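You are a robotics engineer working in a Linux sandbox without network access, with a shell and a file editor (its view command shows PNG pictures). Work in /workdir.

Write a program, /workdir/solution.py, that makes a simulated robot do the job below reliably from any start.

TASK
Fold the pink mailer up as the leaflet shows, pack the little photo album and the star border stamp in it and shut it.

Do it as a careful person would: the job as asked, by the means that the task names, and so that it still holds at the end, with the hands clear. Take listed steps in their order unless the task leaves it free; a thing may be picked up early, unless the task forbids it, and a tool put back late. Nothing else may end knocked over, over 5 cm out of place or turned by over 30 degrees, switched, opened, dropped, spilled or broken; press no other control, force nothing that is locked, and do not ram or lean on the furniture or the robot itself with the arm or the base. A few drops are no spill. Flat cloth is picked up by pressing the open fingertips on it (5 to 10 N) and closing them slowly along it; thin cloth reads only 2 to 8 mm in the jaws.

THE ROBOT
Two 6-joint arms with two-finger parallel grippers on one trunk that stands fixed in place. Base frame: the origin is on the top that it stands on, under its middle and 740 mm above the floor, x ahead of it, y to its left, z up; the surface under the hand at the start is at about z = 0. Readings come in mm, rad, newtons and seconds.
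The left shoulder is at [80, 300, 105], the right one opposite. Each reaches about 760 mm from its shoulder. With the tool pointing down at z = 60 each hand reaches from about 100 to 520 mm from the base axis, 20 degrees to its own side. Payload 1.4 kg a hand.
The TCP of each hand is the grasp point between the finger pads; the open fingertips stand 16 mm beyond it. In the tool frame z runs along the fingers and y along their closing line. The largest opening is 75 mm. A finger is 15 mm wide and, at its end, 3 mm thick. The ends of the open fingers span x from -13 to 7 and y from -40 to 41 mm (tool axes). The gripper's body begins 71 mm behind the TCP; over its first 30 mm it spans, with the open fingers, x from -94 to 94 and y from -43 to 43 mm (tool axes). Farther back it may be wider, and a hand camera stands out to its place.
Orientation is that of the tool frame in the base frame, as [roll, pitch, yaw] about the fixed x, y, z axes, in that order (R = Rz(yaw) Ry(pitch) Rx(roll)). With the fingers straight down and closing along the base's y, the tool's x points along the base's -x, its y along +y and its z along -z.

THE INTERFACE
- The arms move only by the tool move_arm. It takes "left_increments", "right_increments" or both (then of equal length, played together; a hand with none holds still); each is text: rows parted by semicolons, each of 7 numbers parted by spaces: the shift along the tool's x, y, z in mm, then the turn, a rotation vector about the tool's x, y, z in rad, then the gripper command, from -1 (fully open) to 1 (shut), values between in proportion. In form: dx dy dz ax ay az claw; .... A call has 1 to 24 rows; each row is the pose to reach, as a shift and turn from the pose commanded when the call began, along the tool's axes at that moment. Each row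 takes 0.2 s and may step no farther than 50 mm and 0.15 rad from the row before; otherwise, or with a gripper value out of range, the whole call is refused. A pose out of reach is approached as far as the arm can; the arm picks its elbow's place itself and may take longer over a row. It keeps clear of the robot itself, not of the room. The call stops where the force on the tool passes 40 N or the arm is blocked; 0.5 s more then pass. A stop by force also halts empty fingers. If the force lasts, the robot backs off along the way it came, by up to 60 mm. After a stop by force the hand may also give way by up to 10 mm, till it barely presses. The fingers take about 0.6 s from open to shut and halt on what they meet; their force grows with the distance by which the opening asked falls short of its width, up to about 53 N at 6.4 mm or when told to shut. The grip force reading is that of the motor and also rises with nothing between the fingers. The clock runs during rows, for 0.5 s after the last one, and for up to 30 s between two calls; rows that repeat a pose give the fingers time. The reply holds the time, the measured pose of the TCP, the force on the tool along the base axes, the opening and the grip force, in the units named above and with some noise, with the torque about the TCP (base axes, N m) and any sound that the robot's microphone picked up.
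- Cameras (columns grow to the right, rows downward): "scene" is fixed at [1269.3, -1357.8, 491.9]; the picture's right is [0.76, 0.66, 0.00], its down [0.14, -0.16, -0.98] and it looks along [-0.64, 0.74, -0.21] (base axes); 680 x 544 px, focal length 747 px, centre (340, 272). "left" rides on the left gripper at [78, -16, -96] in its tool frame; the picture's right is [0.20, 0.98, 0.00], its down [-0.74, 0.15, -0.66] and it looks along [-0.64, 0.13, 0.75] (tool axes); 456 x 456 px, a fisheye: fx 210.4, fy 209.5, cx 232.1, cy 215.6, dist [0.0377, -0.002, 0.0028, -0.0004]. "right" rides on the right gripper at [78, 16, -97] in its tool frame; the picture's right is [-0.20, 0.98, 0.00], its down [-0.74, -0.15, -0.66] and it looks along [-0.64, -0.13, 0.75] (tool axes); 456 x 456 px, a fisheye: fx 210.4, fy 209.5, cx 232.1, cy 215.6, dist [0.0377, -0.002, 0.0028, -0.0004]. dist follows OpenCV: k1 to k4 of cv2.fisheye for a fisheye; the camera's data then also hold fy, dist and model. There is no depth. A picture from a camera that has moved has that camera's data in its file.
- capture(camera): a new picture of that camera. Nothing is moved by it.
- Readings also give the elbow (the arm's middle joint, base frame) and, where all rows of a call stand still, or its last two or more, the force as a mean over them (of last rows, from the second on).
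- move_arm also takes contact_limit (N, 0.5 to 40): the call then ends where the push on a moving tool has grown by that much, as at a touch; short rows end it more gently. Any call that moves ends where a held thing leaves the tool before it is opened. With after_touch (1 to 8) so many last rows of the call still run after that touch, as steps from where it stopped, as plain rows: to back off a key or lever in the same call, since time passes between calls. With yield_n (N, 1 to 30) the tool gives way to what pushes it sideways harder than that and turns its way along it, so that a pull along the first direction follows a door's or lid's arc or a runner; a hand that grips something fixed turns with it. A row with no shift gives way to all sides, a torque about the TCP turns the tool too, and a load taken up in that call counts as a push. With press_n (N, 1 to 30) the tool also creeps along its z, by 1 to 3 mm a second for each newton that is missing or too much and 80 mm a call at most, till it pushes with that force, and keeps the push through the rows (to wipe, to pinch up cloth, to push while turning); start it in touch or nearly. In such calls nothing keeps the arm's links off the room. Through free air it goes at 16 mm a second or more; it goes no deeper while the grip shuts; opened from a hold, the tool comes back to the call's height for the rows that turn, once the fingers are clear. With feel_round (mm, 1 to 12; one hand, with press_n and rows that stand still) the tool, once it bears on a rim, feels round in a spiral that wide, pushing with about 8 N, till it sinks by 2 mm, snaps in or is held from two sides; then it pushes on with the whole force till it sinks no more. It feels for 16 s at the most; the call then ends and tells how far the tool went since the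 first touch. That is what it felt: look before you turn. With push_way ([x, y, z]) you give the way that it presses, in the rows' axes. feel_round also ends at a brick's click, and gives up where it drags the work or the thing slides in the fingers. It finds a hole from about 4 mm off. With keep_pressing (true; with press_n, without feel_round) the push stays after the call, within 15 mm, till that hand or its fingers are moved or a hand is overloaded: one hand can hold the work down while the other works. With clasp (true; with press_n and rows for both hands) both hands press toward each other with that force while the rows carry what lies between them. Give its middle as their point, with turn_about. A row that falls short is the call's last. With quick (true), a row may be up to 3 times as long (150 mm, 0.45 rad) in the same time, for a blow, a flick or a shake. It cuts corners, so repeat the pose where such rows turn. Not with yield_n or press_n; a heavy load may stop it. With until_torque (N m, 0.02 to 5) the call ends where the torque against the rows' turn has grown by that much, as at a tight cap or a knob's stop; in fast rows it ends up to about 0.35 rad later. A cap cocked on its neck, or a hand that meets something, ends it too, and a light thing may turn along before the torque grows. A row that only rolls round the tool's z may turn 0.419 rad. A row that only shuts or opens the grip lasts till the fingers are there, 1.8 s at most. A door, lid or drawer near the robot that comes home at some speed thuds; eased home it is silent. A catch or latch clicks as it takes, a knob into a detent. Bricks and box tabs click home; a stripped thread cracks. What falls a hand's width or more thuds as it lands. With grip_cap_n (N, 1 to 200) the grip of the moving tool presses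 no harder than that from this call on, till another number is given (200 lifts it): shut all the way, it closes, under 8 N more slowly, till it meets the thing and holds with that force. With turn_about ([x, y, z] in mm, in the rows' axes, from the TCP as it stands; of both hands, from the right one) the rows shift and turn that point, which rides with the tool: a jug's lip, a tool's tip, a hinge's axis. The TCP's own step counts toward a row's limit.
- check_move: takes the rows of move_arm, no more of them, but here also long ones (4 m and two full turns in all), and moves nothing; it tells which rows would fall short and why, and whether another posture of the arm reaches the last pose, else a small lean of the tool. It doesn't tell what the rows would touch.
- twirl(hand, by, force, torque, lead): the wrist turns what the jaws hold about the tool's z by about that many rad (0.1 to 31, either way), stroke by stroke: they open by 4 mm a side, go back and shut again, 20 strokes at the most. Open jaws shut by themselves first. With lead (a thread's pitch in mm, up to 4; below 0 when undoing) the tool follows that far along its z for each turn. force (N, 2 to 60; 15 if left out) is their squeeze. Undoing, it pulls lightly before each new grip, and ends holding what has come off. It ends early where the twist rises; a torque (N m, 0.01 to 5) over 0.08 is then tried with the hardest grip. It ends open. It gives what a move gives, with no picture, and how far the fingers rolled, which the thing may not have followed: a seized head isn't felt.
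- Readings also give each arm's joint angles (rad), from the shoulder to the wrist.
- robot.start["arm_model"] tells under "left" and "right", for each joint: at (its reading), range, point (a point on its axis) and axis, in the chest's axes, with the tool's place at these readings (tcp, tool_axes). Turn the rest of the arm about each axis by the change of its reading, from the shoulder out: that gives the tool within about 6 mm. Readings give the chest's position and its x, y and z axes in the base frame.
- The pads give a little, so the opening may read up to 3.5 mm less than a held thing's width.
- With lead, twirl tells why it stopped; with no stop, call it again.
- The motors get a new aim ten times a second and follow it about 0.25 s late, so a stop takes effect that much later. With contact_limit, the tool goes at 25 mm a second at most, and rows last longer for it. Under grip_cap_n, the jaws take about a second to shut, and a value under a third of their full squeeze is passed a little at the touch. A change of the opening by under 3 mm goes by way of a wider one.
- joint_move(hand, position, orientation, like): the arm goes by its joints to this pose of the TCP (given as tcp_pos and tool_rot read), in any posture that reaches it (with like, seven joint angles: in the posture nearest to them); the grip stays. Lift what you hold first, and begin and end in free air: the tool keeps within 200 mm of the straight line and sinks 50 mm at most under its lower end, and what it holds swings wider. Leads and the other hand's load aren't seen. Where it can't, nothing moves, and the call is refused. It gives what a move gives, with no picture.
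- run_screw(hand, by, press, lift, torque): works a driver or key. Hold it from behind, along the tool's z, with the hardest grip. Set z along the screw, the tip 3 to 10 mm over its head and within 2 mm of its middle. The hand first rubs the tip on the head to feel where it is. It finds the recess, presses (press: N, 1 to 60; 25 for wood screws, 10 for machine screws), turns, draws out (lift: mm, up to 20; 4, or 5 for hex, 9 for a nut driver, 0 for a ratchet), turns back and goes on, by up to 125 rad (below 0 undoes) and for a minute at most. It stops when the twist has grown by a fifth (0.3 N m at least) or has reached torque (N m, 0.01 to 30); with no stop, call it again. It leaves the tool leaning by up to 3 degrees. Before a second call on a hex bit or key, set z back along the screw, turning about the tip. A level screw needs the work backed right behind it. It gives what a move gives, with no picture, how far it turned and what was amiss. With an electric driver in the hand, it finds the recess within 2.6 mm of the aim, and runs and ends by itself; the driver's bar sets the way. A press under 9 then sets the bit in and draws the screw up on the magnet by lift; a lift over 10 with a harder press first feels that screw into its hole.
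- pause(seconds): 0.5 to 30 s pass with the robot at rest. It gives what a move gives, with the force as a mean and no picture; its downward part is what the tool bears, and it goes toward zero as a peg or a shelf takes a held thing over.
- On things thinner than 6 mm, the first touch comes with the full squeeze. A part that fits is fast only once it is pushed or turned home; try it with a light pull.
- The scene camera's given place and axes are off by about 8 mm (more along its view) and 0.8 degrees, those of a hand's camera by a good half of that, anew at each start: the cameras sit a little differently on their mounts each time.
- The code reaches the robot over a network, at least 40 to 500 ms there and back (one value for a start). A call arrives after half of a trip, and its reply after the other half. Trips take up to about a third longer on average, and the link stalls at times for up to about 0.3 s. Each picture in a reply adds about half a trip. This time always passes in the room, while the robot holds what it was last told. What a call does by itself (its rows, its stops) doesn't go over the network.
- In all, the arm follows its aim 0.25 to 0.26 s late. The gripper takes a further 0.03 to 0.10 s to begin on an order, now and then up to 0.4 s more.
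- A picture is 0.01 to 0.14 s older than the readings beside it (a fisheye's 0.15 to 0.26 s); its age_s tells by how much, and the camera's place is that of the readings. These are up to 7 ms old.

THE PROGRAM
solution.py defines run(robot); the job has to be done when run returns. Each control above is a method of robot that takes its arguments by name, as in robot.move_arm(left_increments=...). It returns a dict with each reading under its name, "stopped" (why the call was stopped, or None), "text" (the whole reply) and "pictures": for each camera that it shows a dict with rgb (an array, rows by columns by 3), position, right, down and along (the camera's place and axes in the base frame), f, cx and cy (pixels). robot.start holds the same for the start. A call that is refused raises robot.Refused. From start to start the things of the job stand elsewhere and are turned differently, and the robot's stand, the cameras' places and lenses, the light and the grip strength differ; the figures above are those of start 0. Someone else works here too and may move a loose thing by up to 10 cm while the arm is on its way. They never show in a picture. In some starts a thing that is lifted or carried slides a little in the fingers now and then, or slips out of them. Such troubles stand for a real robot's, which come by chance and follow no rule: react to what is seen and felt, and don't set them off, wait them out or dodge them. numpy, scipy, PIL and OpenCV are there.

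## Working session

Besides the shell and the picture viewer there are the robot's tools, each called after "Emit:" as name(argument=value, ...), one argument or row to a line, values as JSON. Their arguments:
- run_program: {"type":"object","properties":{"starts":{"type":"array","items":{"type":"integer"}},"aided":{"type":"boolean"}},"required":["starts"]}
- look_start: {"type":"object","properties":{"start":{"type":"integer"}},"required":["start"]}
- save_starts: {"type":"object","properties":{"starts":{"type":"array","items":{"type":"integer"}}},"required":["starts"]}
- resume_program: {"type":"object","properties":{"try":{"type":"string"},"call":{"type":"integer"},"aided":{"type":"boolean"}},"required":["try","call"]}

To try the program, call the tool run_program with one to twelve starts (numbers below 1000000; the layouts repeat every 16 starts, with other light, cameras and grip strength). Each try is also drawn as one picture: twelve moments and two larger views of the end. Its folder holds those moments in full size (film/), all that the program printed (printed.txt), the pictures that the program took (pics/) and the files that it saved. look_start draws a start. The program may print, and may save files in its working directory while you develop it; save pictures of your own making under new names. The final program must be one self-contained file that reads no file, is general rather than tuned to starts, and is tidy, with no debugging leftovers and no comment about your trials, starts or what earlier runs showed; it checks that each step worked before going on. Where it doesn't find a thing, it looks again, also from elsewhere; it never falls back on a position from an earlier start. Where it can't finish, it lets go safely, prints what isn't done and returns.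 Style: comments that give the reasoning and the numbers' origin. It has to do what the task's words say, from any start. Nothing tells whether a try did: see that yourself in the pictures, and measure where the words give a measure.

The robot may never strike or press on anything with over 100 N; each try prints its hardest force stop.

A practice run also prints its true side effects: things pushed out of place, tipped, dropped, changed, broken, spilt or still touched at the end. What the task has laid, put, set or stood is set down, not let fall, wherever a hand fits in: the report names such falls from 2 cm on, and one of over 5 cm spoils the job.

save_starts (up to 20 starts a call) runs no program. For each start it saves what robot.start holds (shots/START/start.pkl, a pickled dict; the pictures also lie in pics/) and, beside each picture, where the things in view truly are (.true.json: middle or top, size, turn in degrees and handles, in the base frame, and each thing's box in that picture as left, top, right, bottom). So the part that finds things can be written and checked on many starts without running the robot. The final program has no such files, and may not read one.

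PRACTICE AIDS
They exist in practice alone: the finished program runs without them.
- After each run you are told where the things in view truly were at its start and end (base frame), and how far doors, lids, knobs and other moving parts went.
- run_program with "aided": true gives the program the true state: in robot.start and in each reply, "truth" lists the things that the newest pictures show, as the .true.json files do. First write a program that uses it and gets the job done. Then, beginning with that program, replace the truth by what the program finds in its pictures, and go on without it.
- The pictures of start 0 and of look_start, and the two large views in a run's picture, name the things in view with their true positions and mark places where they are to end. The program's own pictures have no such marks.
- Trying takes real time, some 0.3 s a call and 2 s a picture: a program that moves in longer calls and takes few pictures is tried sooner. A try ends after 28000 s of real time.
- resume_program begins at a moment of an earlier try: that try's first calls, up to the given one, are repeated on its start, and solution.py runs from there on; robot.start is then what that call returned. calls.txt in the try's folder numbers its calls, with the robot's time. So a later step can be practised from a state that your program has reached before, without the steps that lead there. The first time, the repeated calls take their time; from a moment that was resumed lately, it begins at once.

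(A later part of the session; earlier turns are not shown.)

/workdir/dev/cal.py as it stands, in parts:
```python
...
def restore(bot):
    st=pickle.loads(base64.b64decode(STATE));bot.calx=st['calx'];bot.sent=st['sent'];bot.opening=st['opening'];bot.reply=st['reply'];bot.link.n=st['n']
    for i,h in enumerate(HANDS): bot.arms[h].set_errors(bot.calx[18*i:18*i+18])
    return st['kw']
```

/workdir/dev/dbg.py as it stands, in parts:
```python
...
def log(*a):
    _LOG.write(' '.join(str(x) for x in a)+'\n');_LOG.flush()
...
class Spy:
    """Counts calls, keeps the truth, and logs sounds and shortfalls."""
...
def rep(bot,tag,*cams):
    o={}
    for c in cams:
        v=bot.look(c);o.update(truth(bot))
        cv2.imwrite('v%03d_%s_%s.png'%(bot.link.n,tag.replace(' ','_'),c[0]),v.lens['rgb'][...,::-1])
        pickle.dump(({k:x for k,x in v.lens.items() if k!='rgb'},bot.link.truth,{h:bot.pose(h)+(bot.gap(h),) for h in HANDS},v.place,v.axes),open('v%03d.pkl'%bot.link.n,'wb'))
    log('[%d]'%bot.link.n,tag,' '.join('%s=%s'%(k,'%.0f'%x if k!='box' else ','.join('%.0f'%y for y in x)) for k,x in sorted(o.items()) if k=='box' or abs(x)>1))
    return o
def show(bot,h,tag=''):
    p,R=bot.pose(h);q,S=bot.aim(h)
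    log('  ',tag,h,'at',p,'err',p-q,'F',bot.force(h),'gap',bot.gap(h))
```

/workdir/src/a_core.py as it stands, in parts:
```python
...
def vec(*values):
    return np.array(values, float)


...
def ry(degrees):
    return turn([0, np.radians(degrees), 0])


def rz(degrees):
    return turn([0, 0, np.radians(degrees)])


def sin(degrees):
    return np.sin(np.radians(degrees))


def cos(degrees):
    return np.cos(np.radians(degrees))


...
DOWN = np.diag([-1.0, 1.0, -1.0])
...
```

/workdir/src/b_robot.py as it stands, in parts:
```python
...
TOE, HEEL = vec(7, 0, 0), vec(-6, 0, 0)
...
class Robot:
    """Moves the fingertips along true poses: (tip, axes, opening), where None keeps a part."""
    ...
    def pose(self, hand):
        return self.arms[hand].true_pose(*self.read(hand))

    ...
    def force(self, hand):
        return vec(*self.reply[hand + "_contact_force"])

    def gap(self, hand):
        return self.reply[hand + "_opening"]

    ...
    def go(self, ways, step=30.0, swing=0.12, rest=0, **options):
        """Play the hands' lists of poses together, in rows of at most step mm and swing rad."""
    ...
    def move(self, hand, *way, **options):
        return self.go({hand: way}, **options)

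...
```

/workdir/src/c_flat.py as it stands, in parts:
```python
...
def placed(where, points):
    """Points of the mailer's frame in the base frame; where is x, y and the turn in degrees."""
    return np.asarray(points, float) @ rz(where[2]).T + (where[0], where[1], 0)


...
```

```bash
cd /workdir; cat src/c_flat.py; cat dev/dbg.py dev/cal.py dev/mk.sh dev/e7.py
```

```text
# ---------------------------------------------------------------- the flat blank

CARD = 3.0
# Half of the blank's outline in its own frame (x to the front wall, y along the creases of the
# front and back walls), in mm, measured on top views of it.
OUTLINE = [(118.8, 0), (118.8, 85), (117, 85), (115.5, 112.5), (102, 137), (66, 137), (58.1, 137),
           (58.1, 152), (54.1, 152), (54, 159), (51.4, 220.4), (-51.4, 220.4), (-54, 159), (-54.1, 152),
           (-58.1, 152), (-58.1, 137), (-66, 137), (-102, 137), (-115.5, 112.5), (-117, 85), (-122, 78),
           (-128.6, 95.5), (-139.6, 109), (-153.5, 120.6), (-168.5, 130.4), (-206.4, 130.4), (-223.3, 77.4),
           (-229, 77), (-229, 71), (-267, 70.5), (-281, 64), (-286, 50), (-286, 0)]
# The sides of that outline that are clean, straight edges with free table beside them.
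CLEAN_SIDES = (0, 2, 3, 4, 6, 9, 10, 11, 14, 16, 17, 21, 22, 23, 24, 25)


def outline_samples():
    points, normals = [], []
    for side in (1, -1):
        for i in CLEAN_SIDES:
            a, b = vec(*OUTLINE[i]), vec(*OUTLINE[i + 1])
            length = np.linalg.norm(b - a)
            way = (b - a) / length
            for x, y in a + np.arange(3, length - 2.9, 3)[:, None] * way:
                on_notch, on_tab = y < 13, y > 219 and 18 < abs(x) < 43
                if not (on_notch or on_tab):
                    points.append((x, side * y, CARD))
                    normals.append((way[1], -side * way[0], 0))
    return np.array(points), np.array(normals)


EDGE_POINTS, EDGE_NORMALS = outline_samples()


def placed(where, points):
    """Points of the mailer's frame in the base frame; where is x, y and the turn in degrees."""
    return np.asarray(points, float) @ rz(where[2]).T + (where[0], where[1], 0)


def top_view(view, xs, ys, z):
    grid = np.stack([*np.meshgrid(xs, ys, indexing="ij"), np.full((len(xs), len(ys)), float(z))], -1)
    pixels = view.pixels(grid).astype(np.float32)
    return cv2.remap(view.rgb, pixels[..., 0], pixels[..., 1], cv2.INTER_LINEAR)


def search_blank(views):
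    """Slide and turn the outline over top views: (x, y, turn) and the share of it that is pink."""
    cell, half = 5.0, 62
    xs, ys = np.arange(-260, 800, cell), np.arange(-750, 750, cell)
    votes = 0
    for view in views:
        rgb = top_view(view, xs, ys, CARD)
        bright = rgb.mean(2)
        # Dark pixels are the robot's own parts or lie outside the picture, and so tell nothing.
        votes = votes + np.where(rgb @ (1, -1.7, 0.7) > 0.2 * bright, 1.0, -0.6) * (bright > 55)
    votes, best = np.clip(votes, -1, 1).astype(np.float32), (-1, None)
    shape = np.array([(x, side * y, 0) for side in (1, -1) for x, y in OUTLINE[::side]])
    for angle in range(-90, 91, 3):
        mask = np.zeros((2 * half + 1,) * 2, np.float32)
        cv2.fillPoly(mask, [np.round(placed((0, 0, angle), shape)[:, 1::-1] / cell + half).astype(np.int32)], 1)
        rim = cv2.dilate(mask, np.ones((9, 9))) - mask
        _, score, _, (j, i) = cv2.minMaxLoc(cv2.matchTemplate(votes, mask - rim, cv2.TM_CCORR))
        best = max(best, (score / (mask + rim).sum(), (xs[i + half], ys[j + half], angle)), key=lambda b: b[0])
    return vec(*best[1]), best[0]


def pink_edges(view, pixels, across, reach):
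    """Along each line across, the place where pink ends most sharply, and whether it is a real edge."""
    steps = np.arange(-reach - 2, reach + 2.01, 0.5)
    lines = pixels[:, None] + steps[:, None] * across[:, None]
    pink, bright = view.sample(view.pink, lines), view.sample(view.bright, lines)
    drop = pink[:, :-4] - pink[:, 4:]
    k, i = np.arange(len(pixels)), drop[:, 2:-2].argmax(1) + 2
    before, peak, after = drop[k, i - 1], drop[k, i], drop[k, i + 1]
    offset = steps[i + 2] + 0.5 * np.clip(0.5 * (before - after) / (before - 2 * peak + after - 1e-9), -1, 1)
    beyond = np.minimum(i + 7, len(steps) - 1)
    real = (peak > 10) & (bright[k, beyond] > 0.6 * bright[k, i - 2]) & (pink[k, beyond] < 0.5 * pink[k, i - 1])
    return pixels + offset[:, None] * across, real


def across_edges(view, points, ways, outward, shift):
    """Pixels of edge points and the unit directions across their edges in the picture."""
    pixels = view.pixels(points, shift)
    across = (view.pixels(points + 0.5 * ways, shift) - pixels)[:, ::-1] * (1, -1)
    across /= np.linalg.norm(across, axis=1, keepdims=True) + 1e-9
    return pixels, across * np.sign(((view.pixels(points + 0.5 * outward, shift) - pixels) * across).sum(1))[:, None]


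def fit_camera(view, where, reaches=(24, 16, 10, 6, 4, 3)):
    """The camera's place and axes in the flat blank's frame, or None where the outline doesn't fit."""
    points, outward = placed(where, EDGE_POINTS), EDGE_NORMALS @ rz(where[2]).T
    shift = np.zeros(6)
    for reach in reaches:
        pixels, across = across_edges(view, points, np.cross(outward, (0, 0, 1)), outward, shift)
        found, real = pink_edges(view, pixels, across, reach)
        if real.sum() < 40:
            return None
        fit = least_squares(
            lambda s: np.r_[((view.pixels(points[real], s) - found[real]) * across[real]).sum(1), s / (4, 4, 4, 15, 15, 8)],
            shift, loss="cauchy", f_scale=reach / 6, max_nfev=12)
        shift = fit.x
    if (abs(fit.fun) < 0.8).sum() < max(50, 0.6 * real.sum()):
        return None
    place, axes = view.shifted(shift)
    return rz(-where[2]) @ (place - (where[0], where[1], 0)), rz(-where[2]) @ axes


def toe_pixel(views):
    """The end of the shut fingers in the picture: what stays dark while the background changes."""
    left, top = 200, 160
    patch = np.percentile([view.rgb[top:top + 70, left:left + 64, 0] for view in views], 75, axis=0)
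    darkest = np.minimum.accumulate(patch.min(1) / np.median(patch, axis=1))
    row = np.interp(-(1 + darkest[-1]) / 2, -darkest, np.arange(len(darkest)))
    line = patch[min(int(row) + 3, len(patch) - 1)]
    weight = np.maximum(0, (np.median(line) + line.min()) / 2 - line) + 1e-9
    return vec(left + weight @ np.arange(len(line)) / weight.sum(), top + row)


def calibrate(robot, shots, touches, where):
    """Fit both arms' errors and the blank's place to camera poses, the fingertips' pixels and touches."""
    joints = [inverse(view.arm.side, *view.read) for view, _ in shots]
    loads = [gravity_load(view.arm.side, q) for (view, _), q in zip(shots, joints)]
    toes = {hand: [view for view, _ in shots if view.arm.hand == hand] for hand in HANDS}
    toes = {hand: (views[0], toe_pixel(views)) for hand, views in toes.items() if views}
    spread = np.repeat([2.5, 0.25, 0.4, 4], [6, 6, 3, 3])

    def misfit(x):
        errors = [x[:18] / spread, x[18:36] / spread]
        for i, hand in enumerate(HANDS):
            robot.arms[hand].set_errors(x[18 * i:18 * i + 18])
        for (view, (place, axes)), q, load in zip(shots, joints, loads):
            arm = view.arm
            tip, tool = forward(arm.side, q + arm.offset + arm.give * load)
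            seen_tool = rz(x[38]) @ axes @ arm.camera_axes.T
            seen_tip = placed(x[36:], place) - seen_tool @ arm.camera_place
            errors += [(seen_tip - tip) / (1.5, 1.5, 1), np.degrees(turn_of(seen_tool @ tool.T)) / 0.35]
            if view in touches:
                errors.append([((seen_tip + seen_tool @ TOE)[2] - CARD + 0.2) / 0.15])
        for hand, (view, pixel) in toes.items():
            arm = robot.arms[hand]
            toe = view.place + view.axes @ arm.camera_axes.T @ (TOE - arm.camera_place)
            errors.append((view.pixels(toe) - pixel) / 0.3)
        return np.concatenate(errors)

    start = least_squares(misfit, np.r_[np.zeros(36), where], max_nfev=5).x
    fit = least_squares(misfit, start, loss="soft_l1", max_nfev=10)
    misfit(fit.x)
    return fit

import pickle,time,sys
np.set_printoptions(precision=1,suppress=True,linewidth=200)
_LOG=open('log.txt','w')
def log(*a):
    _LOG.write(' '.join(str(x) for x in a)+'\n');_LOG.flush()
SHORT={'front wall':'F','back wall':'B','lid':'L'}
for _s,_t in(('right','+'),('left','-')):
    for _n,_k in(('inner wall','in'),('wall top','top'),('outer wall','out'),('front ear','fe'),('back ear','be'),('lid wing','w')): SHORT[_s+' '+_n]=_k+_t
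class Spy:
    """Counts calls, keeps the truth, and logs sounds and shortfalls."""
    def __init__(s,r): s._r=r;s.start=r.start;s.Refused=r.Refused;s.n=0;s.truth=r.start.get('truth') or [];s.caps=[]
    def __getattr__(s,k):
        def f(**a):
            s.n+=1;r=getattr(s._r,k)(**a)
            if r.get('truth'): s.truth=r['truth']
            if k=='capture': s.lastcap=r
            for l in r['text'].split('\n'):
                if not l.startswith(('left_','right_','time','chest','taken','truth')) and 'joints allow' not in l: log('   [%d]'%s.n,l[:200])
            return r
        return f
def truth(bot):
    o={}
    for t in bot.link.truth:
        if t['name']=='pink mailer': o['box']=(*t['centre'],t['yaw']-90,t['tilt'])
        elif 'now' in t: o[SHORT.get(t['name'][12:],t['name'][12:])]=t['now']
    return o
def where_true(bot):
    b=truth(bot)['box'];return vec(b[0],b[1],b[3])
def rep(bot,tag,*cams):
    o={}
    for c in cams:
        v=bot.look(c);o.update(truth(bot))
        cv2.imwrite('v%03d_%s_%s.png'%(bot.link.n,tag.replace(' ','_'),c[0]),v.lens['rgb'][...,::-1])
        pickle.dump(({k:x for k,x in v.lens.items() if k!='rgb'},bot.link.truth,{h:bot.pose(h)+(bot.gap(h),) for h in HANDS},v.place,v.axes),open('v%03d.pkl'%bot.link.n,'wb'))
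    log('[%d]'%bot.link.n,tag,' '.join('%s=%s'%(k,'%.0f'%x if k!='box' else ','.join('%.0f'%y for y in x)) for k,x in sorted(o.items()) if k=='box' or abs(x)>1))
    return o
def show(bot,h,tag=''):
    p,R=bot.pose(h);q,S=bot.aim(h)
    log('  ',tag,h,'at',p,'err',p-q,'F',bot.force(h),'gap',bot.gap(h))
def facing(hand,tip,tilt=0,lean=0,roll=0):
    d=tip-ARM_FOOT*(1,SIDE[hand],1)
    return rz(np.degrees(np.arctan2(d[1],d[0])))@ry(-tilt)@rx(lean)@rz(roll)@DOWN
def park(hand): 
    p=vec(300,SIDE[hand]*230,170);return p,facing(hand,p,10),0
def touch(bot,hand,tip,axes,force=6,top=14):
    z=top
    while z>-16:
        bot.move(hand,(tip+(0,0,z),axes,None),step=15)
        if bot.force(hand)[2]>force: return True
        z-=2.5
def do_cal(bot):
    for h in HANDS: bot.jump(h,*park(h)[:2])
    bot.go({h:[park(h)] for h in HANDS})
    views=[bot.look(c) for c in('left','right','scene')]
    where,score=search_blank(views);log('search',where,score)
    shots=[];touches=[]
    for h in HANDS:
        s=SIDE[h]
        for (x,y,z),t,l,r in[((-20,200,120),25,0,-50),((110,170,100),15,15,30),((110,-10,70),25,20,60),((30,-70,70),30,-20,20),((-70,-40,90),15,-15,-30),((-60,90,60),-5,15,0),((40,60,130),0,0,75),((10,20,3),10,0,10)]:
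            p=placed(where,(x,s*y,z));R=facing(h,p,t,s*l,s*r)
            if z>3: bot.move(h,(p,R,0),rest=1,swing=.14)
            else: touch(bot,h,p,R)
            v=bot.look(h);f=fit_camera(v,where)
            if f: shots.append((v,f))
            else: log('nofit',h,x,y,z)
            if z==3: touches.append(v)
        bot.move(h,(p+(0,0,40),R,0),park(h))
    t=time.process_time();fit=calibrate(bot,shots,touches,where)
    log('cal',np.round(fit.x,3).tolist(),fit.cost,time.process_time()-t)
    bot.calx=fit.x
    return fit.x[36:]

import base64
def mark(bot,name,**kw):
    st=dict(calx=bot.calx,sent=bot.sent,opening=bot.opening,kw=kw,n=bot.link.n,reply={k:v for k,v in bot.reply.items() if k not in('pictures','truth')})
    pickle.dump(st,open('mark_%s.pkl'%name,'wb'));log('MARK',name,bot.link.n)
def restore(bot):
    st=pickle.loads(base64.b64decode(STATE));bot.calx=st['calx'];bot.sent=st['sent'];bot.opening=st['opening'];bot.reply=st['reply'];bot.link.n=st['n']
    for i,h in enumerate(HANDS): bot.arms[h].set_errors(bot.calx[18*i:18*i+18])
    return st['kw']
#!/bin/bash
# usage: [M=runs/xxx/mark_name.pkl] dev/mk.sh dev/exp.py
cd /workdir; cat src/[a-w]_*.py dev/dbg.py dev/cal.py "$@" > solution.py
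if [ -n "$M" ]; then echo "STATE='$(base64 -w0 $M)'" >> solution.py; python3 -c "import pickle;print('call',pickle.load(open('$M','rb'))['n'])"; else echo "STATE=None" >> solution.py; fi
python3 -c "import ast;ast.parse(open('solution.py').read())"; date
def run(robot):
    bot=Robot(Spy(robot));w=restore(bot)['w']
    def W(p,R,g=None,at=vec(0,0,0)): M=rz(w[2]);return placed(w,p)-M@R@at,M@R,g
    def PW(h,P,F): return (*pushing(h,P[0],P[1],rz(w[2])@vec(*F)),P[2])
    RL=rz(-70)@ry(-35)@DOWN;RR=ry(25)@rz(90)@DOWN;Y=-26
    bot.go({'left':[W((-45,Y,40),RL,0,TOE),W((-45,Y,5),RL,0,TOE)],'right':[W((124,Y,60),RR),W((124,Y,10),RR)]})
    bot.go({'left':[PW('left',W((-45,Y,3),RL,0,TOE),(0,0,-20))],'right':[W((124,Y,-2),RR)]},step=8);show(bot,'left');show(bot,'right');rep(bot,'down','right')
    def arc(a,r): return W((56.5+r*cos(a),Y,r*sin(a)),RR)
    for a in (0,1,2,4,6,9,12,16,20,25,30,40):
        bot.move('right',PW('right',arc(a,64),(-8*cos(a),0,-8*sin(a))),step=4);log(a,rz(-w[2])@(bot.pose('right')[0]-placed(w,(56.5,Y,0))),rz(-w[2])@bot.force('right'));o=rep(bot,'up','right')
        if a>10 and o.get('F',0)<3: return
    for a in (60,75,90,110,130):
        bot.move('right',*[arc(x,48) for x in np.linspace(30,a,2+a//20)],step=12);show(bot,'right');rep(bot,'held %d'%a,'right')
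        bot.move('right',*[arc(x,48) for x in np.linspace(a,12,2+a//20)],step=15);rep(bot,'free','right')
        if a in(90,130): bot.link.pause(seconds=10);rep(bot,'free 10 s','right')
```

View /workdir/leaf.png

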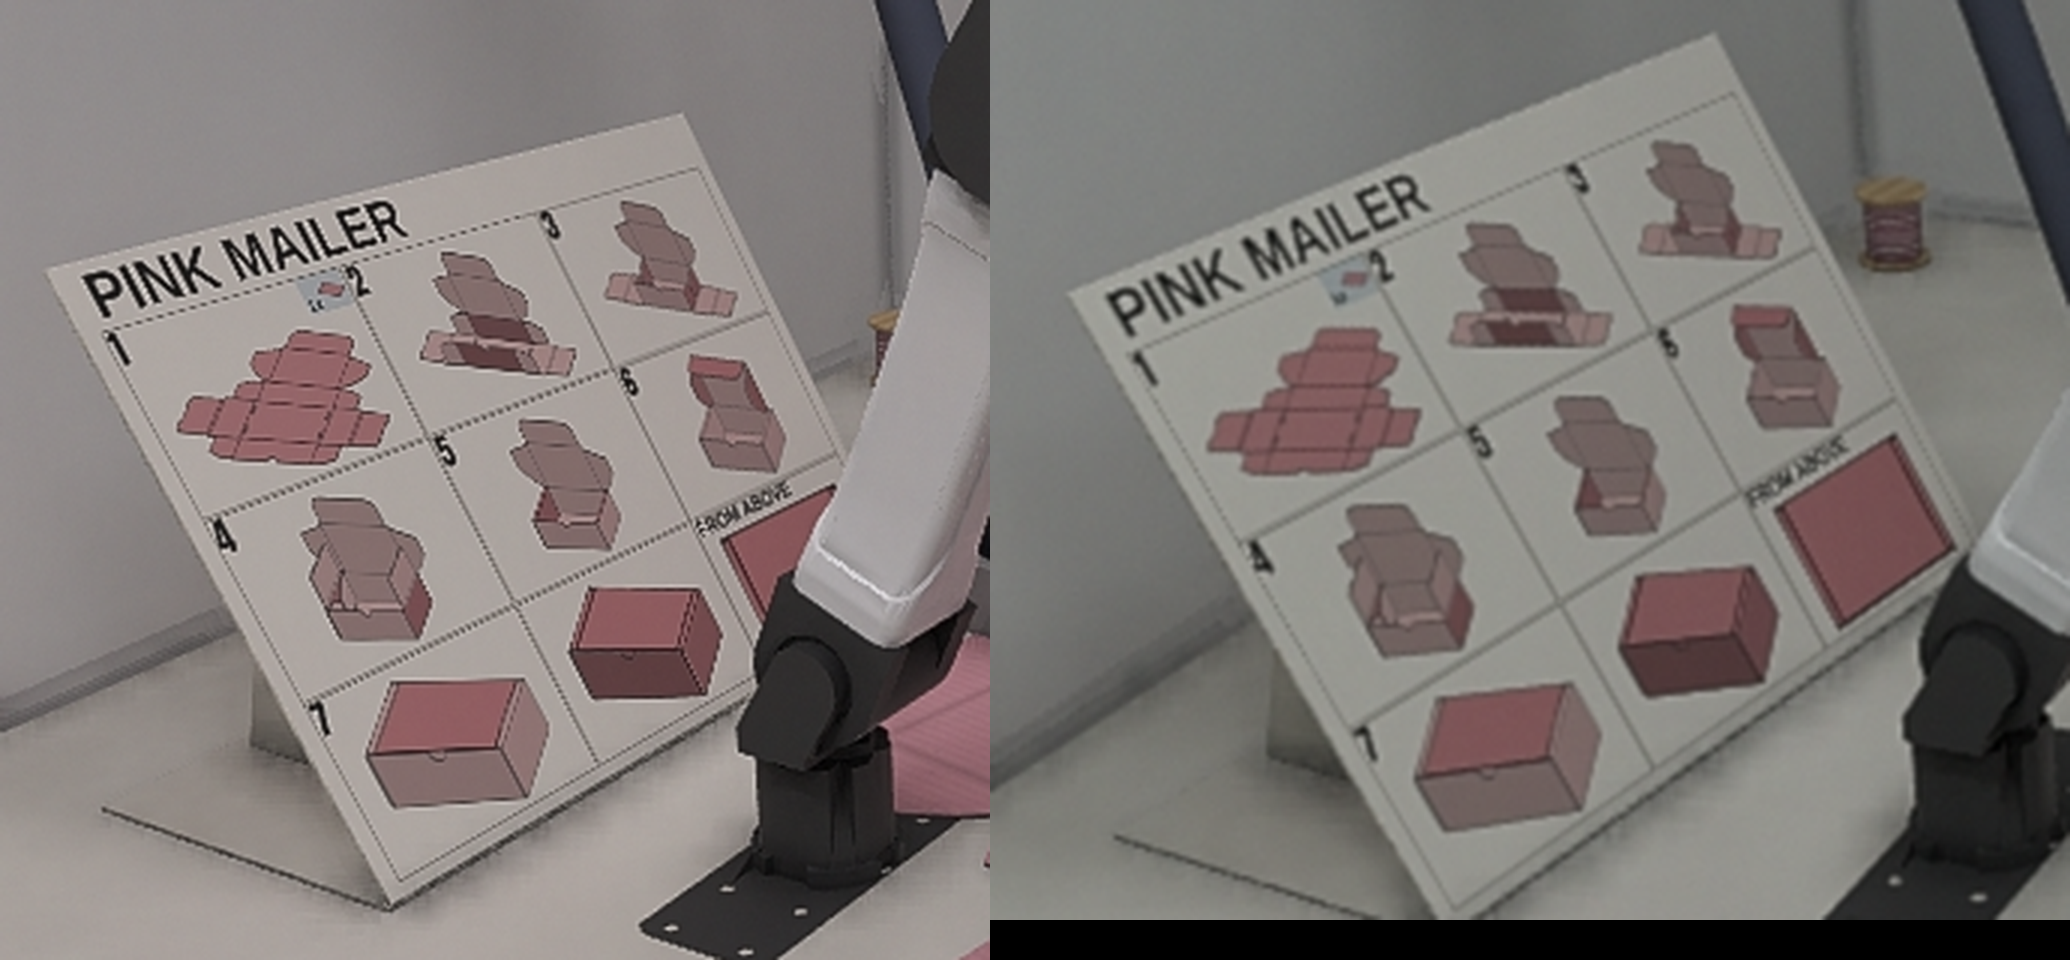

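```bash
cd /workdir; ls runs/014_start11 runs/013_start11 runs/014_start11/film; cat runs/014_start11/log.txt; cat shots/11/pics/*scene.true.json | head -c 5000
```

```text
runs/013_start11:
calls.txt
film
film.png
log.txt
mark_cal.pkl
pics
printed.txt
solution.py
v054.pkl
v054_down_r.png
v057.pkl
v057_up4_r.png
v059.pkl
v059_up30_r.png

runs/014_start11:
calls.txt
film
film.png
log.txt
pics
printed.txt
solution.py
v054.pkl
v054_down_r.png
v056.pkl
v056_up_r.png
v058.pkl
v058_up_r.png
v060.pkl
v060_up_r.png
v062.pkl
v062_up_r.png
v064.pkl
v064_up_r.png
v066.pkl
v066_up_r.png
v068.pkl
v068_up_r.png

runs/014_start11/film:
00_0s.png
01_8s.png
02_19s.png
03_25s.png
04_30s.png
05_38s.png
06_50s.png
07_56s.png
08_62s.png
09_67s.png
10_79s.png
11_83s.png
   [53] stops so far: 1, the hardest at 42 N
   [53] stopped in row 8 (left hand): the force on the tool passed its limit at 42 N (the readings are from after the stop); the commanded pose is now the measured one
    left at [162.9 -40.6   9.1] err [0. 0. 0.] F [0.  0.9 5.1] gap 0.3
    right at [319.1 -98.    0.5] err [0. 0. 0.] F [ 0.3 -0.3  1.3] gap 0.0
[54] down box=224,-24,2,-22,0
   [55] stops so far: 1, the hardest at 42 N
0 [57.8 -1.2  0.9] [ 3.4 -1.8  2. ]
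[56] up box=219,-22,2,-22,0
   [57] stops so far: 1, the hardest at 42 N
1 [55.2 -1.4  2.6] [ 3.9 -1.5  3.2]
[58] up box=217,-21,2,-23,0
   [59] stops so far: 1, the hardest at 42 N
2 [43.3 -4.7  9. ] [-0.6 -1.   0.2]
[60] up box=217,-21,2,-23,0
   [61] stops so far: 1, the hardest at 42 N
4 [42.3 -4.9 10.3] [-2.  -2.6  0.2]
[62] up box=217,-21,2,-23,0
   [63] stops so far: 1, the hardest at 42 N
6 [42.1 -5.4 11.6] [ 2.   1.  -0.3]
[64] up box=217,-21,2,-23,0
   [65] stops so far: 1, the hardest at 42 N
9 [42.3 -4.3 14.4] [ 1.1  0.7 -0.6]
[66] up box=217,-21,2,-23,0
   [67] stops so far: 1, the hardest at 42 N
12 [42.2 -5.1 15.7] [-1.1 -0.2 -2. ]
[68] up box=217,-21,2,-23,0
{"time_s": 0.0, "things": [{"name": "pink mailer", "centre": [224.0, -24.0, 2.0], "size": [176.0, 113.0, 3.0], "yaw": 68.0, "tilt": 0, "foot_top_z": [0.0, 3.0], "box": [277, 316, 393, 354]}, {"name": "little photo album", "centre": [201.0, -413.0, 10.0], "size": [121.0, 52.0, 20.0], "yaw": 134.0, "tilt": 0, "foot_top_z": [0.0, 20.0], "box": [79, 373, 152, 431]}, {"name": "pink mailer inside", "top": [220.0, -22.0, 3.0], "size": [132.0, 86.0], "yaw": 68.0}, {"name": "star border stamp", "centre": [283.0, 299.0, 11.0], "size": [100.0, 40.0, 21.0], "yaw": 151.0, "tilt": 0, "foot_top_z": [0.0, 21.0], "box": [443, 285, 483, 309]}, {"name": "pink mailer right inner wall", "centre": [295.0, 151.0, 2.0], "handles": [[304.0, 173.0, 2.0]], "moves": "turns", "axis": [0.93, -0.38, 0.0], "pivot": [284.0, 123.0, 2.0], "now": 0.0, "shut_open": [90.0, 0.0], "box": [398, 309, 453, 332]}, {"name": "pink mailer right wall top", "centre": [282.0, 120.0, 2.0], "moves": "turns", "axis": [0.93, -0.38, 0.0], "pivot": [281.0, 116.0, 2.0], "now": 0.0, "shut_open": [90.0, 0.0], "box": [394, 312, 426, 333]}, {"name": "pink mailer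 right outer wall", "centre": [269.0, 87.0, 2.0], "moves": "turns", "axis": [0.93, -0.38, 0.0], "pivot": [257.0, 58.0, 2.0], "now": -0.0, "shut_open": [90.0, 0.0], "box": [365, 312, 424, 338]}, {"name": "pink mailer right front ear", "centre": [345.0, 45.0, 2.0], "handles": [[349.0, 65.0, 2.0]], "moves": "turns", "axis": [0.93, -0.38, 0.0], "pivot": [338.0, 21.0, 2.0], "now": -0.0, "shut_open": [90.0, 0.0], "box": [392, 334, 430, 352]}, {"name": "pink mailer right back ear", "centre": [185.0, 111.0, 2.0], "handles": [[196.0, 127.0, 2.0]], "moves": "turns", "axis": [0.93, -0.38, 0.0], "pivot": [174.0, 89.0, 2.0], "now": 0.0, "shut_open": [90.0, 0.0], "box": [350, 305, 385, 316]}, {"name": "pink mailer left inner wall", "centre": [152.0, -199.0, 2.0], "handles": [[143.0, -220.0, 2.0]], "moves": "turns", "axis": [-0.93, 0.38, 0.0], "pivot": [164.0, -170.0, 2.0], "now": 0.0, "shut_open": [90.0, 0.0], "box": [205, 335, 256, 366]}, {"name": "pink mailer left wall top", "centre": [165.0, -167.0, 2.0], "moves": "turns", "axis": [-0.93, 0.38, 0.0], "pivot": [166.0, -164.0, 2.0], "now": 0.0, "shut_open": [90.0, 0.0], "box": [240, 335, 260, 360]}, {"name": "pink mailer left front ear", "centre": [262.0, -158.0, 2.0], "handles": [[251.0, -175.0, 2.0]], "moves": "turns", "axis": [-0.93, 0.38, 0.0], "pivot": [274.0, -136.0, 2.0], "now": -0.0, "shut_open": [90.0, 0.0], "box": [270, 353, 313, 371]}, {"name": "pink mailer right lid wing", "centre": [100.0, 135.0, 2.0], "handles": [[98.0, 161.0, 2.0]], "moves": "turns", "axis": [0.93, -0.38, 0.0], "pivot": [93.0, 113.0, 2.0], "now": 0.0, "shut_open": [90.0, 0.0], "box": [328, 291, 360, 307]}, {"name": "pink mailer left outer wall", "centre": [178.0, -135.0, 2.0], "moves": "turns", "axis": [-0.93, 0.38, 0.0], "pivot": [190.0, -105.0, 2.0],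 "now": -0.0, "shut_open": [90.0, 0.0], "box": [242, 329, 298, 361]}, {"name": "pink mailer front wall", "centre": [305.0, -57.0, 2.0], "moves": "turns", "axis": [-0.38, -0.93, 0.0], "pivot": [276.0, -45.0, 2.0], "now": 0.0, "shut_open": [90.0, 0.0], "box": [300, 338, 409, 369]}, {"name": "pink mailer back wall", "centre": [142.0, 10.0, 2.0], "moves": "turns", "axis": [0.38, 0.93, 0.0], "pivot": [171.0, -2.0, 2.0], "now": -0.0, "shut_open": [90.0, 0.0], "box": [268, 306, 363, 329]}]}
```

View /workdir/all_scene.png

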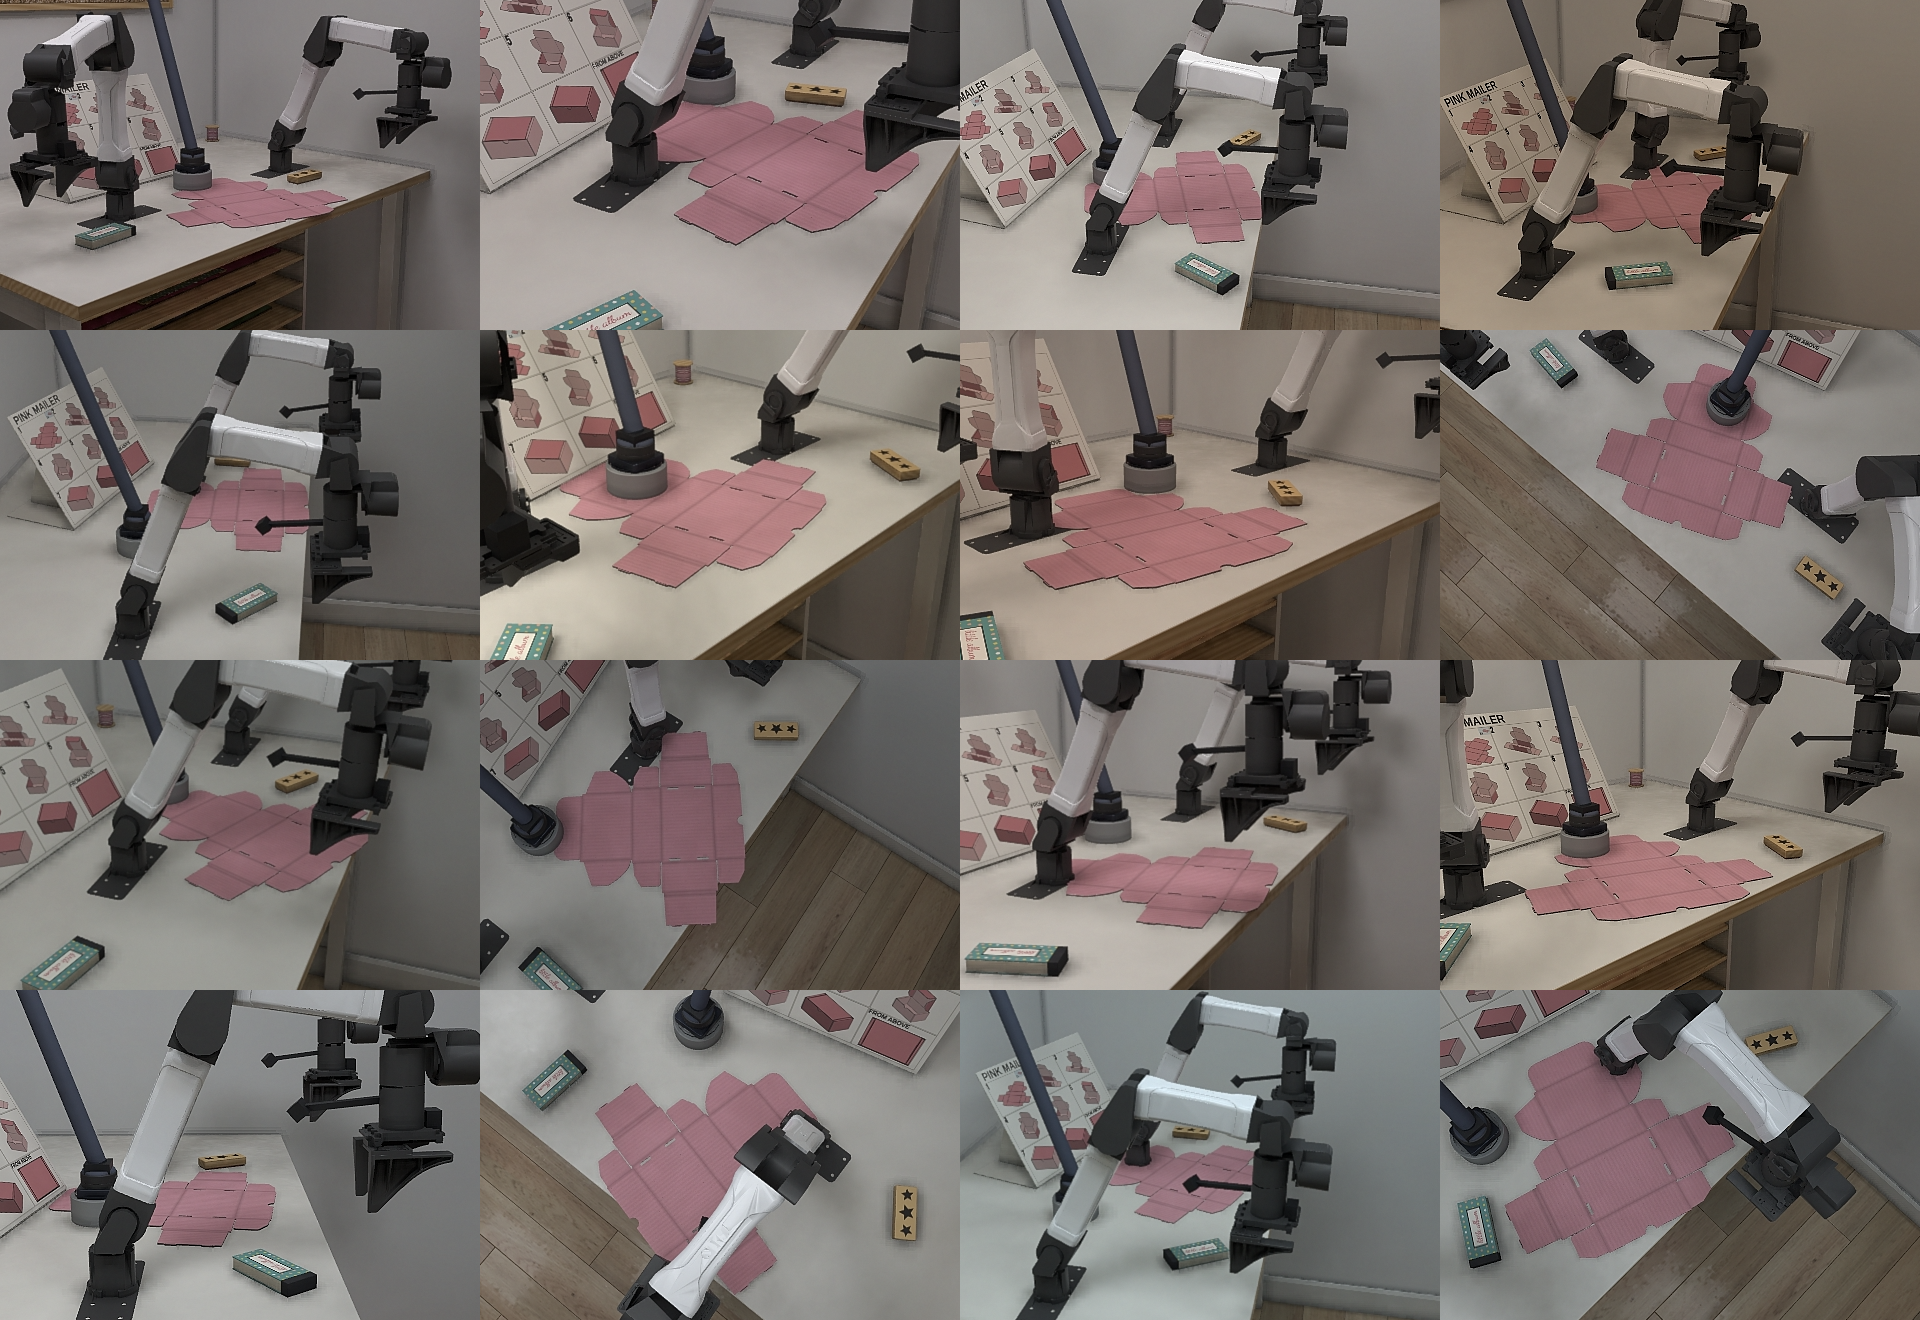

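```bash
cd /workdir; cat dev/e6.py; cat runs/013_start11/log.txt; cat dev/mont.py; python3 dev/mont.py m.png 3 1 runs/013_start11/v054_down_r.png runs/013_start11/v057_up4_r.png runs/014_start11/v056_up_r.png
```

```text
def run(robot):
    bot=Robot(Spy(robot));w=do_cal(bot);log(w);mark(bot,'cal',w=w)
    M=rz(w[2])
    def W(p,R,g=None,at=vec(0,0,0)): return placed(w,p)-M@R@at,M@R,g
    RL=rz(-70)@ry(-35)@DOWN;RR=ry(14)@rz(90)@DOWN;Y=-22
    bot.go({'left':[W((-45,Y,40),RL,0,TOE),W((-45,Y,8),RL,0,TOE)],'right':[W((124,Y,60),RR),W((124,Y,10),RR)]})
    bot.go({'left':[W((-45,Y,-3),RL,0,TOE)],'right':[W((124,Y,-3),RR)]},step=8);show(bot,'left');show(bot,'right');rep(bot,'down','right')
    def arc(a,r): return W((56.5+r*cos(a),Y,r*sin(a)),RR)
    bot.move('right',W((108,Y,-3),RR),step=8);show(bot,'right')
    bot.move('right',W((108,Y,4),RR),step=1);show(bot,'right');rep(bot,'up4','right')
    bot.move('right',arc(15,52),arc(30,52),step=4);show(bot,'right')
    if rep(bot,'up30','right').get('F',0)<5: return
    for a in (50,70,90,110,130):
        bot.move('right',*[arc(x,48) for x in np.linspace(30,a,2+a//20)],step=12);show(bot,'right');rep(bot,'held %d'%a,'right')
        bot.move('right',*[arc(x,48) for x in np.linspace(a,12,2+a//20)],step=15);rep(bot,'free','right')
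        if a in(90,130): bot.link.pause(seconds=10);rep(bot,'free 10 s','right')
search [240. -40. -21.] 0.6824552
cal [1.05, -1.186, 0.937, 0.563, 1.121, 1.874, 0.0, 0.114, -0.007, 0.177, 0.045, -0.0, -0.187, 0.03, -0.049, 1.099, -3.357, 3.822, -0.897, 0.294, -0.613, 2.087, -0.426, -3.602, 0.0, 0.013, 0.164, -0.01, 0.095, 0.0, -0.049, 0.637, -0.153, -1.528, 1.237, 1.94, 214.669, -24.847, -23.032] 53.98307288108028 0.613372442
[214.7 -24.8 -23. ]
MARK cal 51
    left at [164.2 -35.7   8.1] err [-0.2 -2.6  7.2] F [-1.1  7.9 18.1] gap 0.0
    right at [320.5 -93.7  -0.7] err [ 0.4 -0.1  2.3] F [2.  1.1 7.1] gap 0.1
[54] down box=225,-27,2,-22,0
    right at [318.7 -92.5  -1. ] err [13.3 -5.1  2.1] F [ 7.1 -0.3 12.9] gap 0.1
    right at [318.4 -92.1   0.8] err [13.  -4.7 -3.2] F [ 2.1 -2.7 -1.4] gap 0.1
[57] up4 box=225,-27,2,-22,0
    right at [301.2 -86.7  24.2] err [ 1.7 -1.8 -1.7] F [ 1.2  0.6 -1.2] gap 0.1
[59] up30 F=1 box=225,-28,2,-22,0
import sys,cv2,numpy as np,os
out=sys.argv[1];cols=int(sys.argv[2]);sc=float(sys.argv[3]);fs=sys.argv[4:]
ims=[]
for f in fs:
    im=cv2.imread(f);im=cv2.resize(im,None,fx=sc,fy=sc,interpolation=cv2.INTER_CUBIC if sc>1 else cv2.INTER_AREA)
    im=(255*(im/255.)**.7).astype('u1');cv2.putText(im,os.path.basename(f)[:-4],(4,16),0,.55,(0,255,255),1);ims.append(im)
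h=max(i.shape[0] for i in ims);w=max(i.shape[1] for i in ims)
W=np.zeros((h*-(-len(ims)//cols),w*cols,3),'u1')
for k,i in enumerate(ims): W[k//cols*h:k//cols*h+i.shape[0],k%cols*w:k%cols*w+i.shape[1]]=i
cv2.imwrite(out,W)
```

View /workdir/m.png

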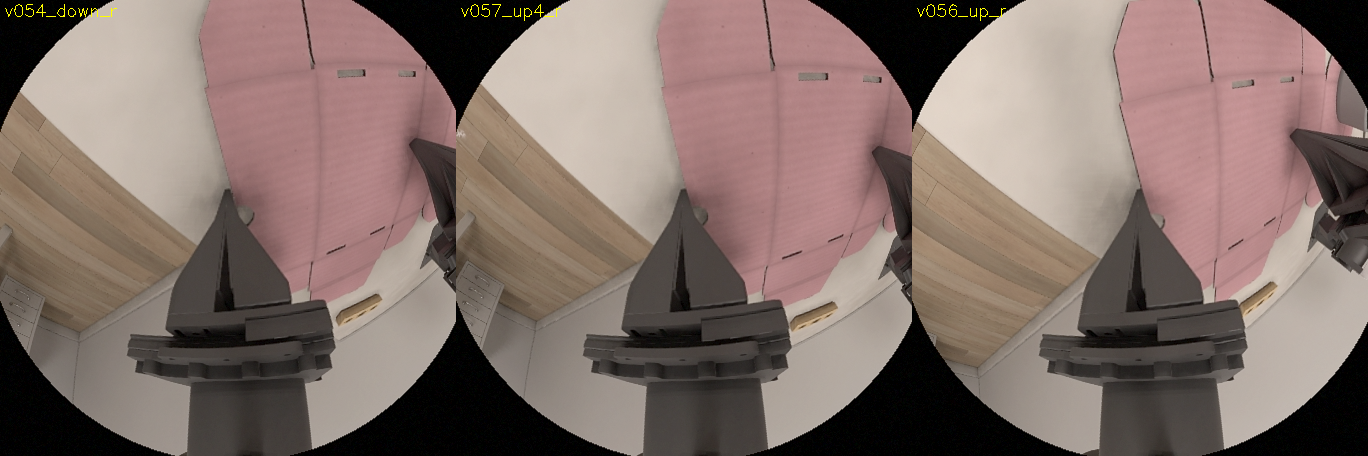

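View /workdir/runs/014_start11/film.png

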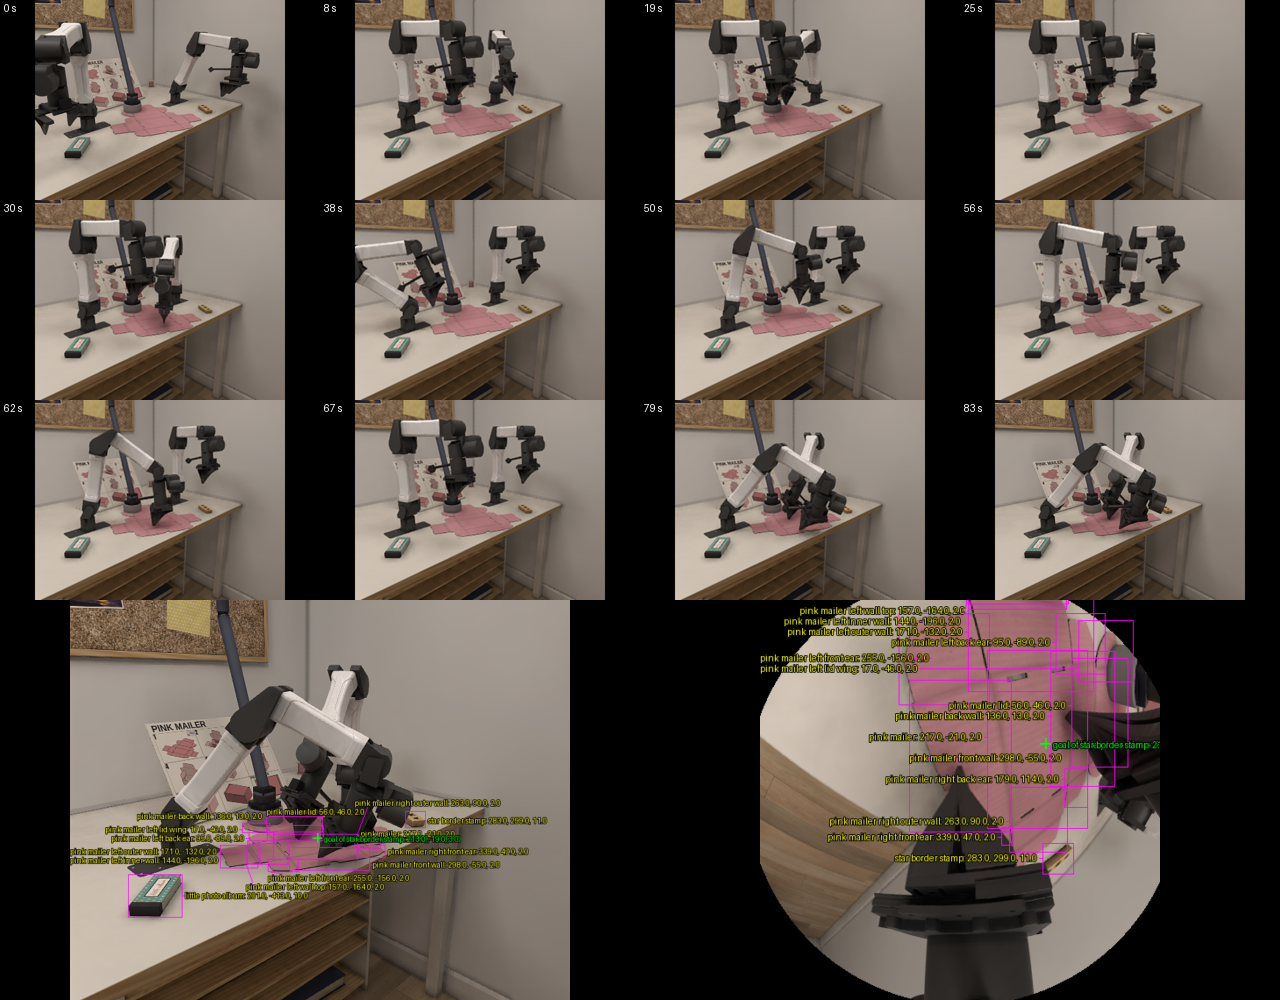

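```bash
cd /workdir; cat > dev/e8.py <<'E'
def run(robot):
    bot=Robot(Spy(robot));w=restore(bot)['w']
    def W(p,R,g=None,at=vec(0,0,0)): M=rz(w[2]);return placed(w,p)-M@R@at,M@R,g
    RL=rz(-70)@ry(-35)@DOWN;RR=ry(10)@rz(90)@DOWN;Y=-26
    def P(x,z,g,R=RR): return W((x,Y,z),R,g,vec(0,-g/2,0))
    bot.go({'left':[W((-45,Y,40),RL,0,TOE),W((-45,Y,8),RL,0,TOE)],'right':[P(123,60,60),P(123,10,60)]})
    bot.go({'left':[W((-45,Y,-4),RL,0,TOE)],'right':[P(123,-2,60)]},step=8);show(bot,'left');show(bot,'right');rep(bot,'down','right')
    def st(tag):
        p,R=bot.pose('right');log(tag,rz(-w[2])@(p+R@vec(0,-bot.gap('right')/2,0)-placed(w,(56.5,Y,0))),rz(-w[2])@bot.force('right'),bot.gap('right'));return rep(bot,'up','right')
    bot.move('right',(None,None,40),(None,None,30),(None,None,20));st('closed')
    def arc(a,r,g=20): return P(56.5+r*cos(a),1.5+r*sin(a),g)
    for a in (2,5,8,12,16,20,25,30,40):
        bot.move('right',P(56.5+62.5*cos(a)-16,1.5+62.5*sin(a),20),step=3);o=st(a)
        if a>10 and o.get('F',0)<3: return
    for a in (60,75,90,110,130):
        bot.move('right',*[arc(x,48) for x in np.linspace(30,a,2+a//20)],step=12);st('held %d'%a)
        bot.move('right',*[arc(x,48) for x in np.linspace(a,12,2+a//20)],step=15);rep(bot,'free','right')
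E
M=runs/013_start11/mark_cal.pkl dev/mk.sh dev/e8.py
```

```text
call 51
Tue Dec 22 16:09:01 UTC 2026
```

Emit:
resume_program(
  try="013_start11",
  call=51,
  aided=true,
)

```text
start 11: the program ran to its end; ended at 79 s after 13 calls; force stops 0; side effects: swap box is still touched; picture: runs/015_start11/film.png
truly, at the start (base frame, mm): pink mailer middle [224.0, -24.0, 2.0], turned 68.0 degrees; little photo album middle [201.0, -413.0, 10.0], turned 134.0 degrees; pink mailer inside top [220.0, -22.0, 3.0], turned 68.0 degrees; star border stamp middle [283.0, 299.0, 11.0], turned 151.0 degrees; pink mailer right inner wall middle [295.0, 151.0, 2.0], turned to 0.0 degrees (shut 90.0, open 0.0); pink mailer right wall top middle [282.0, 120.0, 2.0], turned to 0.0 degrees (shut 90.0, open 0.0); pink mailer right outer wall middle [269.0, 87.0, 2.0], turned to -0.0 degrees (shut 90.0, open 0.0); pink mailer right front ear middle [345.0, 45.0, 2.0], turned to -0.0 degrees (shut 90.0, open 0.0); pink mailer right back ear middle [185.0, 111.0, 2.0], turned to 0.0 degrees (shut 90.0, open 0.0); pink mailer left inner wall middle [152.0, -199.0, 2.0], turned to 0.0 degrees (shut 90.0, open 0.0); pink mailer left wall top middle [165.0, -167.0, 2.0], turned to 0.0 degrees (shut 90.0, open 0.0); pink mailer left front ear middle [262.0, -158.0, 2.0], turned to -0.0 degrees (shut 90.0, open 0.0); pink mailer right lid wing middle [100.0, 135.0, 2.0], turned to 0.0 degrees (shut 90.0, open 0.0); pink mailer left outer wall middle [178.0, -135.0, 2.0], turned to -0.0 degrees (shut 90.0, open 0.0); pink mailer front wall middle [305.0, -57.0, 2.0], turned to 0.0 degrees (shut 90.0, open 0.0); pink mailer back wall middle [142.0, 10.0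, 2.0], turned to -0.0 degrees (shut 90.0, open 0.0)
truly, at the end (base frame, mm): pink mailer middle [224.0, -29.0, 2.0], turned 68.0 degrees; little photo album middle [201.0, -413.0, 10.0], turned 134.0 degrees; pink mailer inside top [220.0, -27.0, 3.0], turned 68.0 degrees; star border stamp middle [283.0, 299.0, 11.0], turned 151.0 degrees; pink mailer front wall middle [305.0, -62.0, 2.0], turned to 0.8 degrees (shut 90.0, open 0.0); pink mailer back wall middle [142.0, 4.0, 2.0], turned to 0.1 degrees (shut 90.0, open 0.0); pink mailer left front ear middle [263.0, -163.0, 2.0], turned to 0.0 degrees (shut 90.0, open 0.0); pink mailer left back ear middle [102.0, -98.0, 2.0], turned to 0.0 degrees (shut 90.0, open 0.0); pink mailer left outer wall middle [179.0, -140.0, 2.0], turned to 0.2 degrees (shut 90.0, open 0.0); pink mailer lid middle [62.0, 37.0, 2.0], turned to -0.1 degrees (shut 90.0, open 0.0); pink mailer right front ear middle [346.0, 41.0, 2.0], turned to 0.0 degrees (shut 90.0, open 0.0); pink mailer right back ear middle [185.0, 106.0, 2.0], turned to 0.0 degrees (shut 90.0, open 0.0); pink mailer left wall top middle [166.0, -172.0, 2.0], turned to -0.0 degrees (shut 90.0, open 0.0); pink mailer right outer wall middle [269.0, 82.0, 2.0], turned to 0.1 degrees (shut 90.0, open 0.0); pink mailer left lid wing middle [24.0, -56.0, 2.0], turned to -0.0 degrees (shut 90.0, open 0.0); pink mailer left inner wall middle [153.0, -204.0, 2.0], turned to -0.0 degrees (shut 90.0, open 0.0)
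truly, parts that move: pink mailer right inner wall turns from 90 (shut) to 0 (open) degrees: 0 at the start, 0 to 0 on the way, -0 at the end; pink mailer right wall top turns from 90 (shut) to 0 (open) degrees: 0 at the start, 0 to 0 on the way, -0 at the end; pink mailer right outer wall turns from 90 (shut) to 0 (open) degrees: -0 at the start, -0 to 0.1 on the way, 0.1 at the end; pink mailer right front ear turns from 90 (shut) to 0 (open) degrees: -0 at the start, -0 to -0 on the way, 0 at the end; pink mailer right back ear turns from 90 (shut) to 0 (open) degrees: 0 at the start, 0 to 0 on the way, 0 at the end; pink mailer left inner wall turns from 90 (shut) to 0 (open) degrees: 0 at the start, 0 to 0 on the way, -0 at the end; pink mailer left wall top turns from 90 (shut) to 0 (open) degrees: 0 at the start, 0 to 0 on the way, -0 at the end; pink mailer left front ear turns from 90 (shut) to 0 (open) degrees: -0 at the start, -0 to -0 on the way, 0 at the end
```

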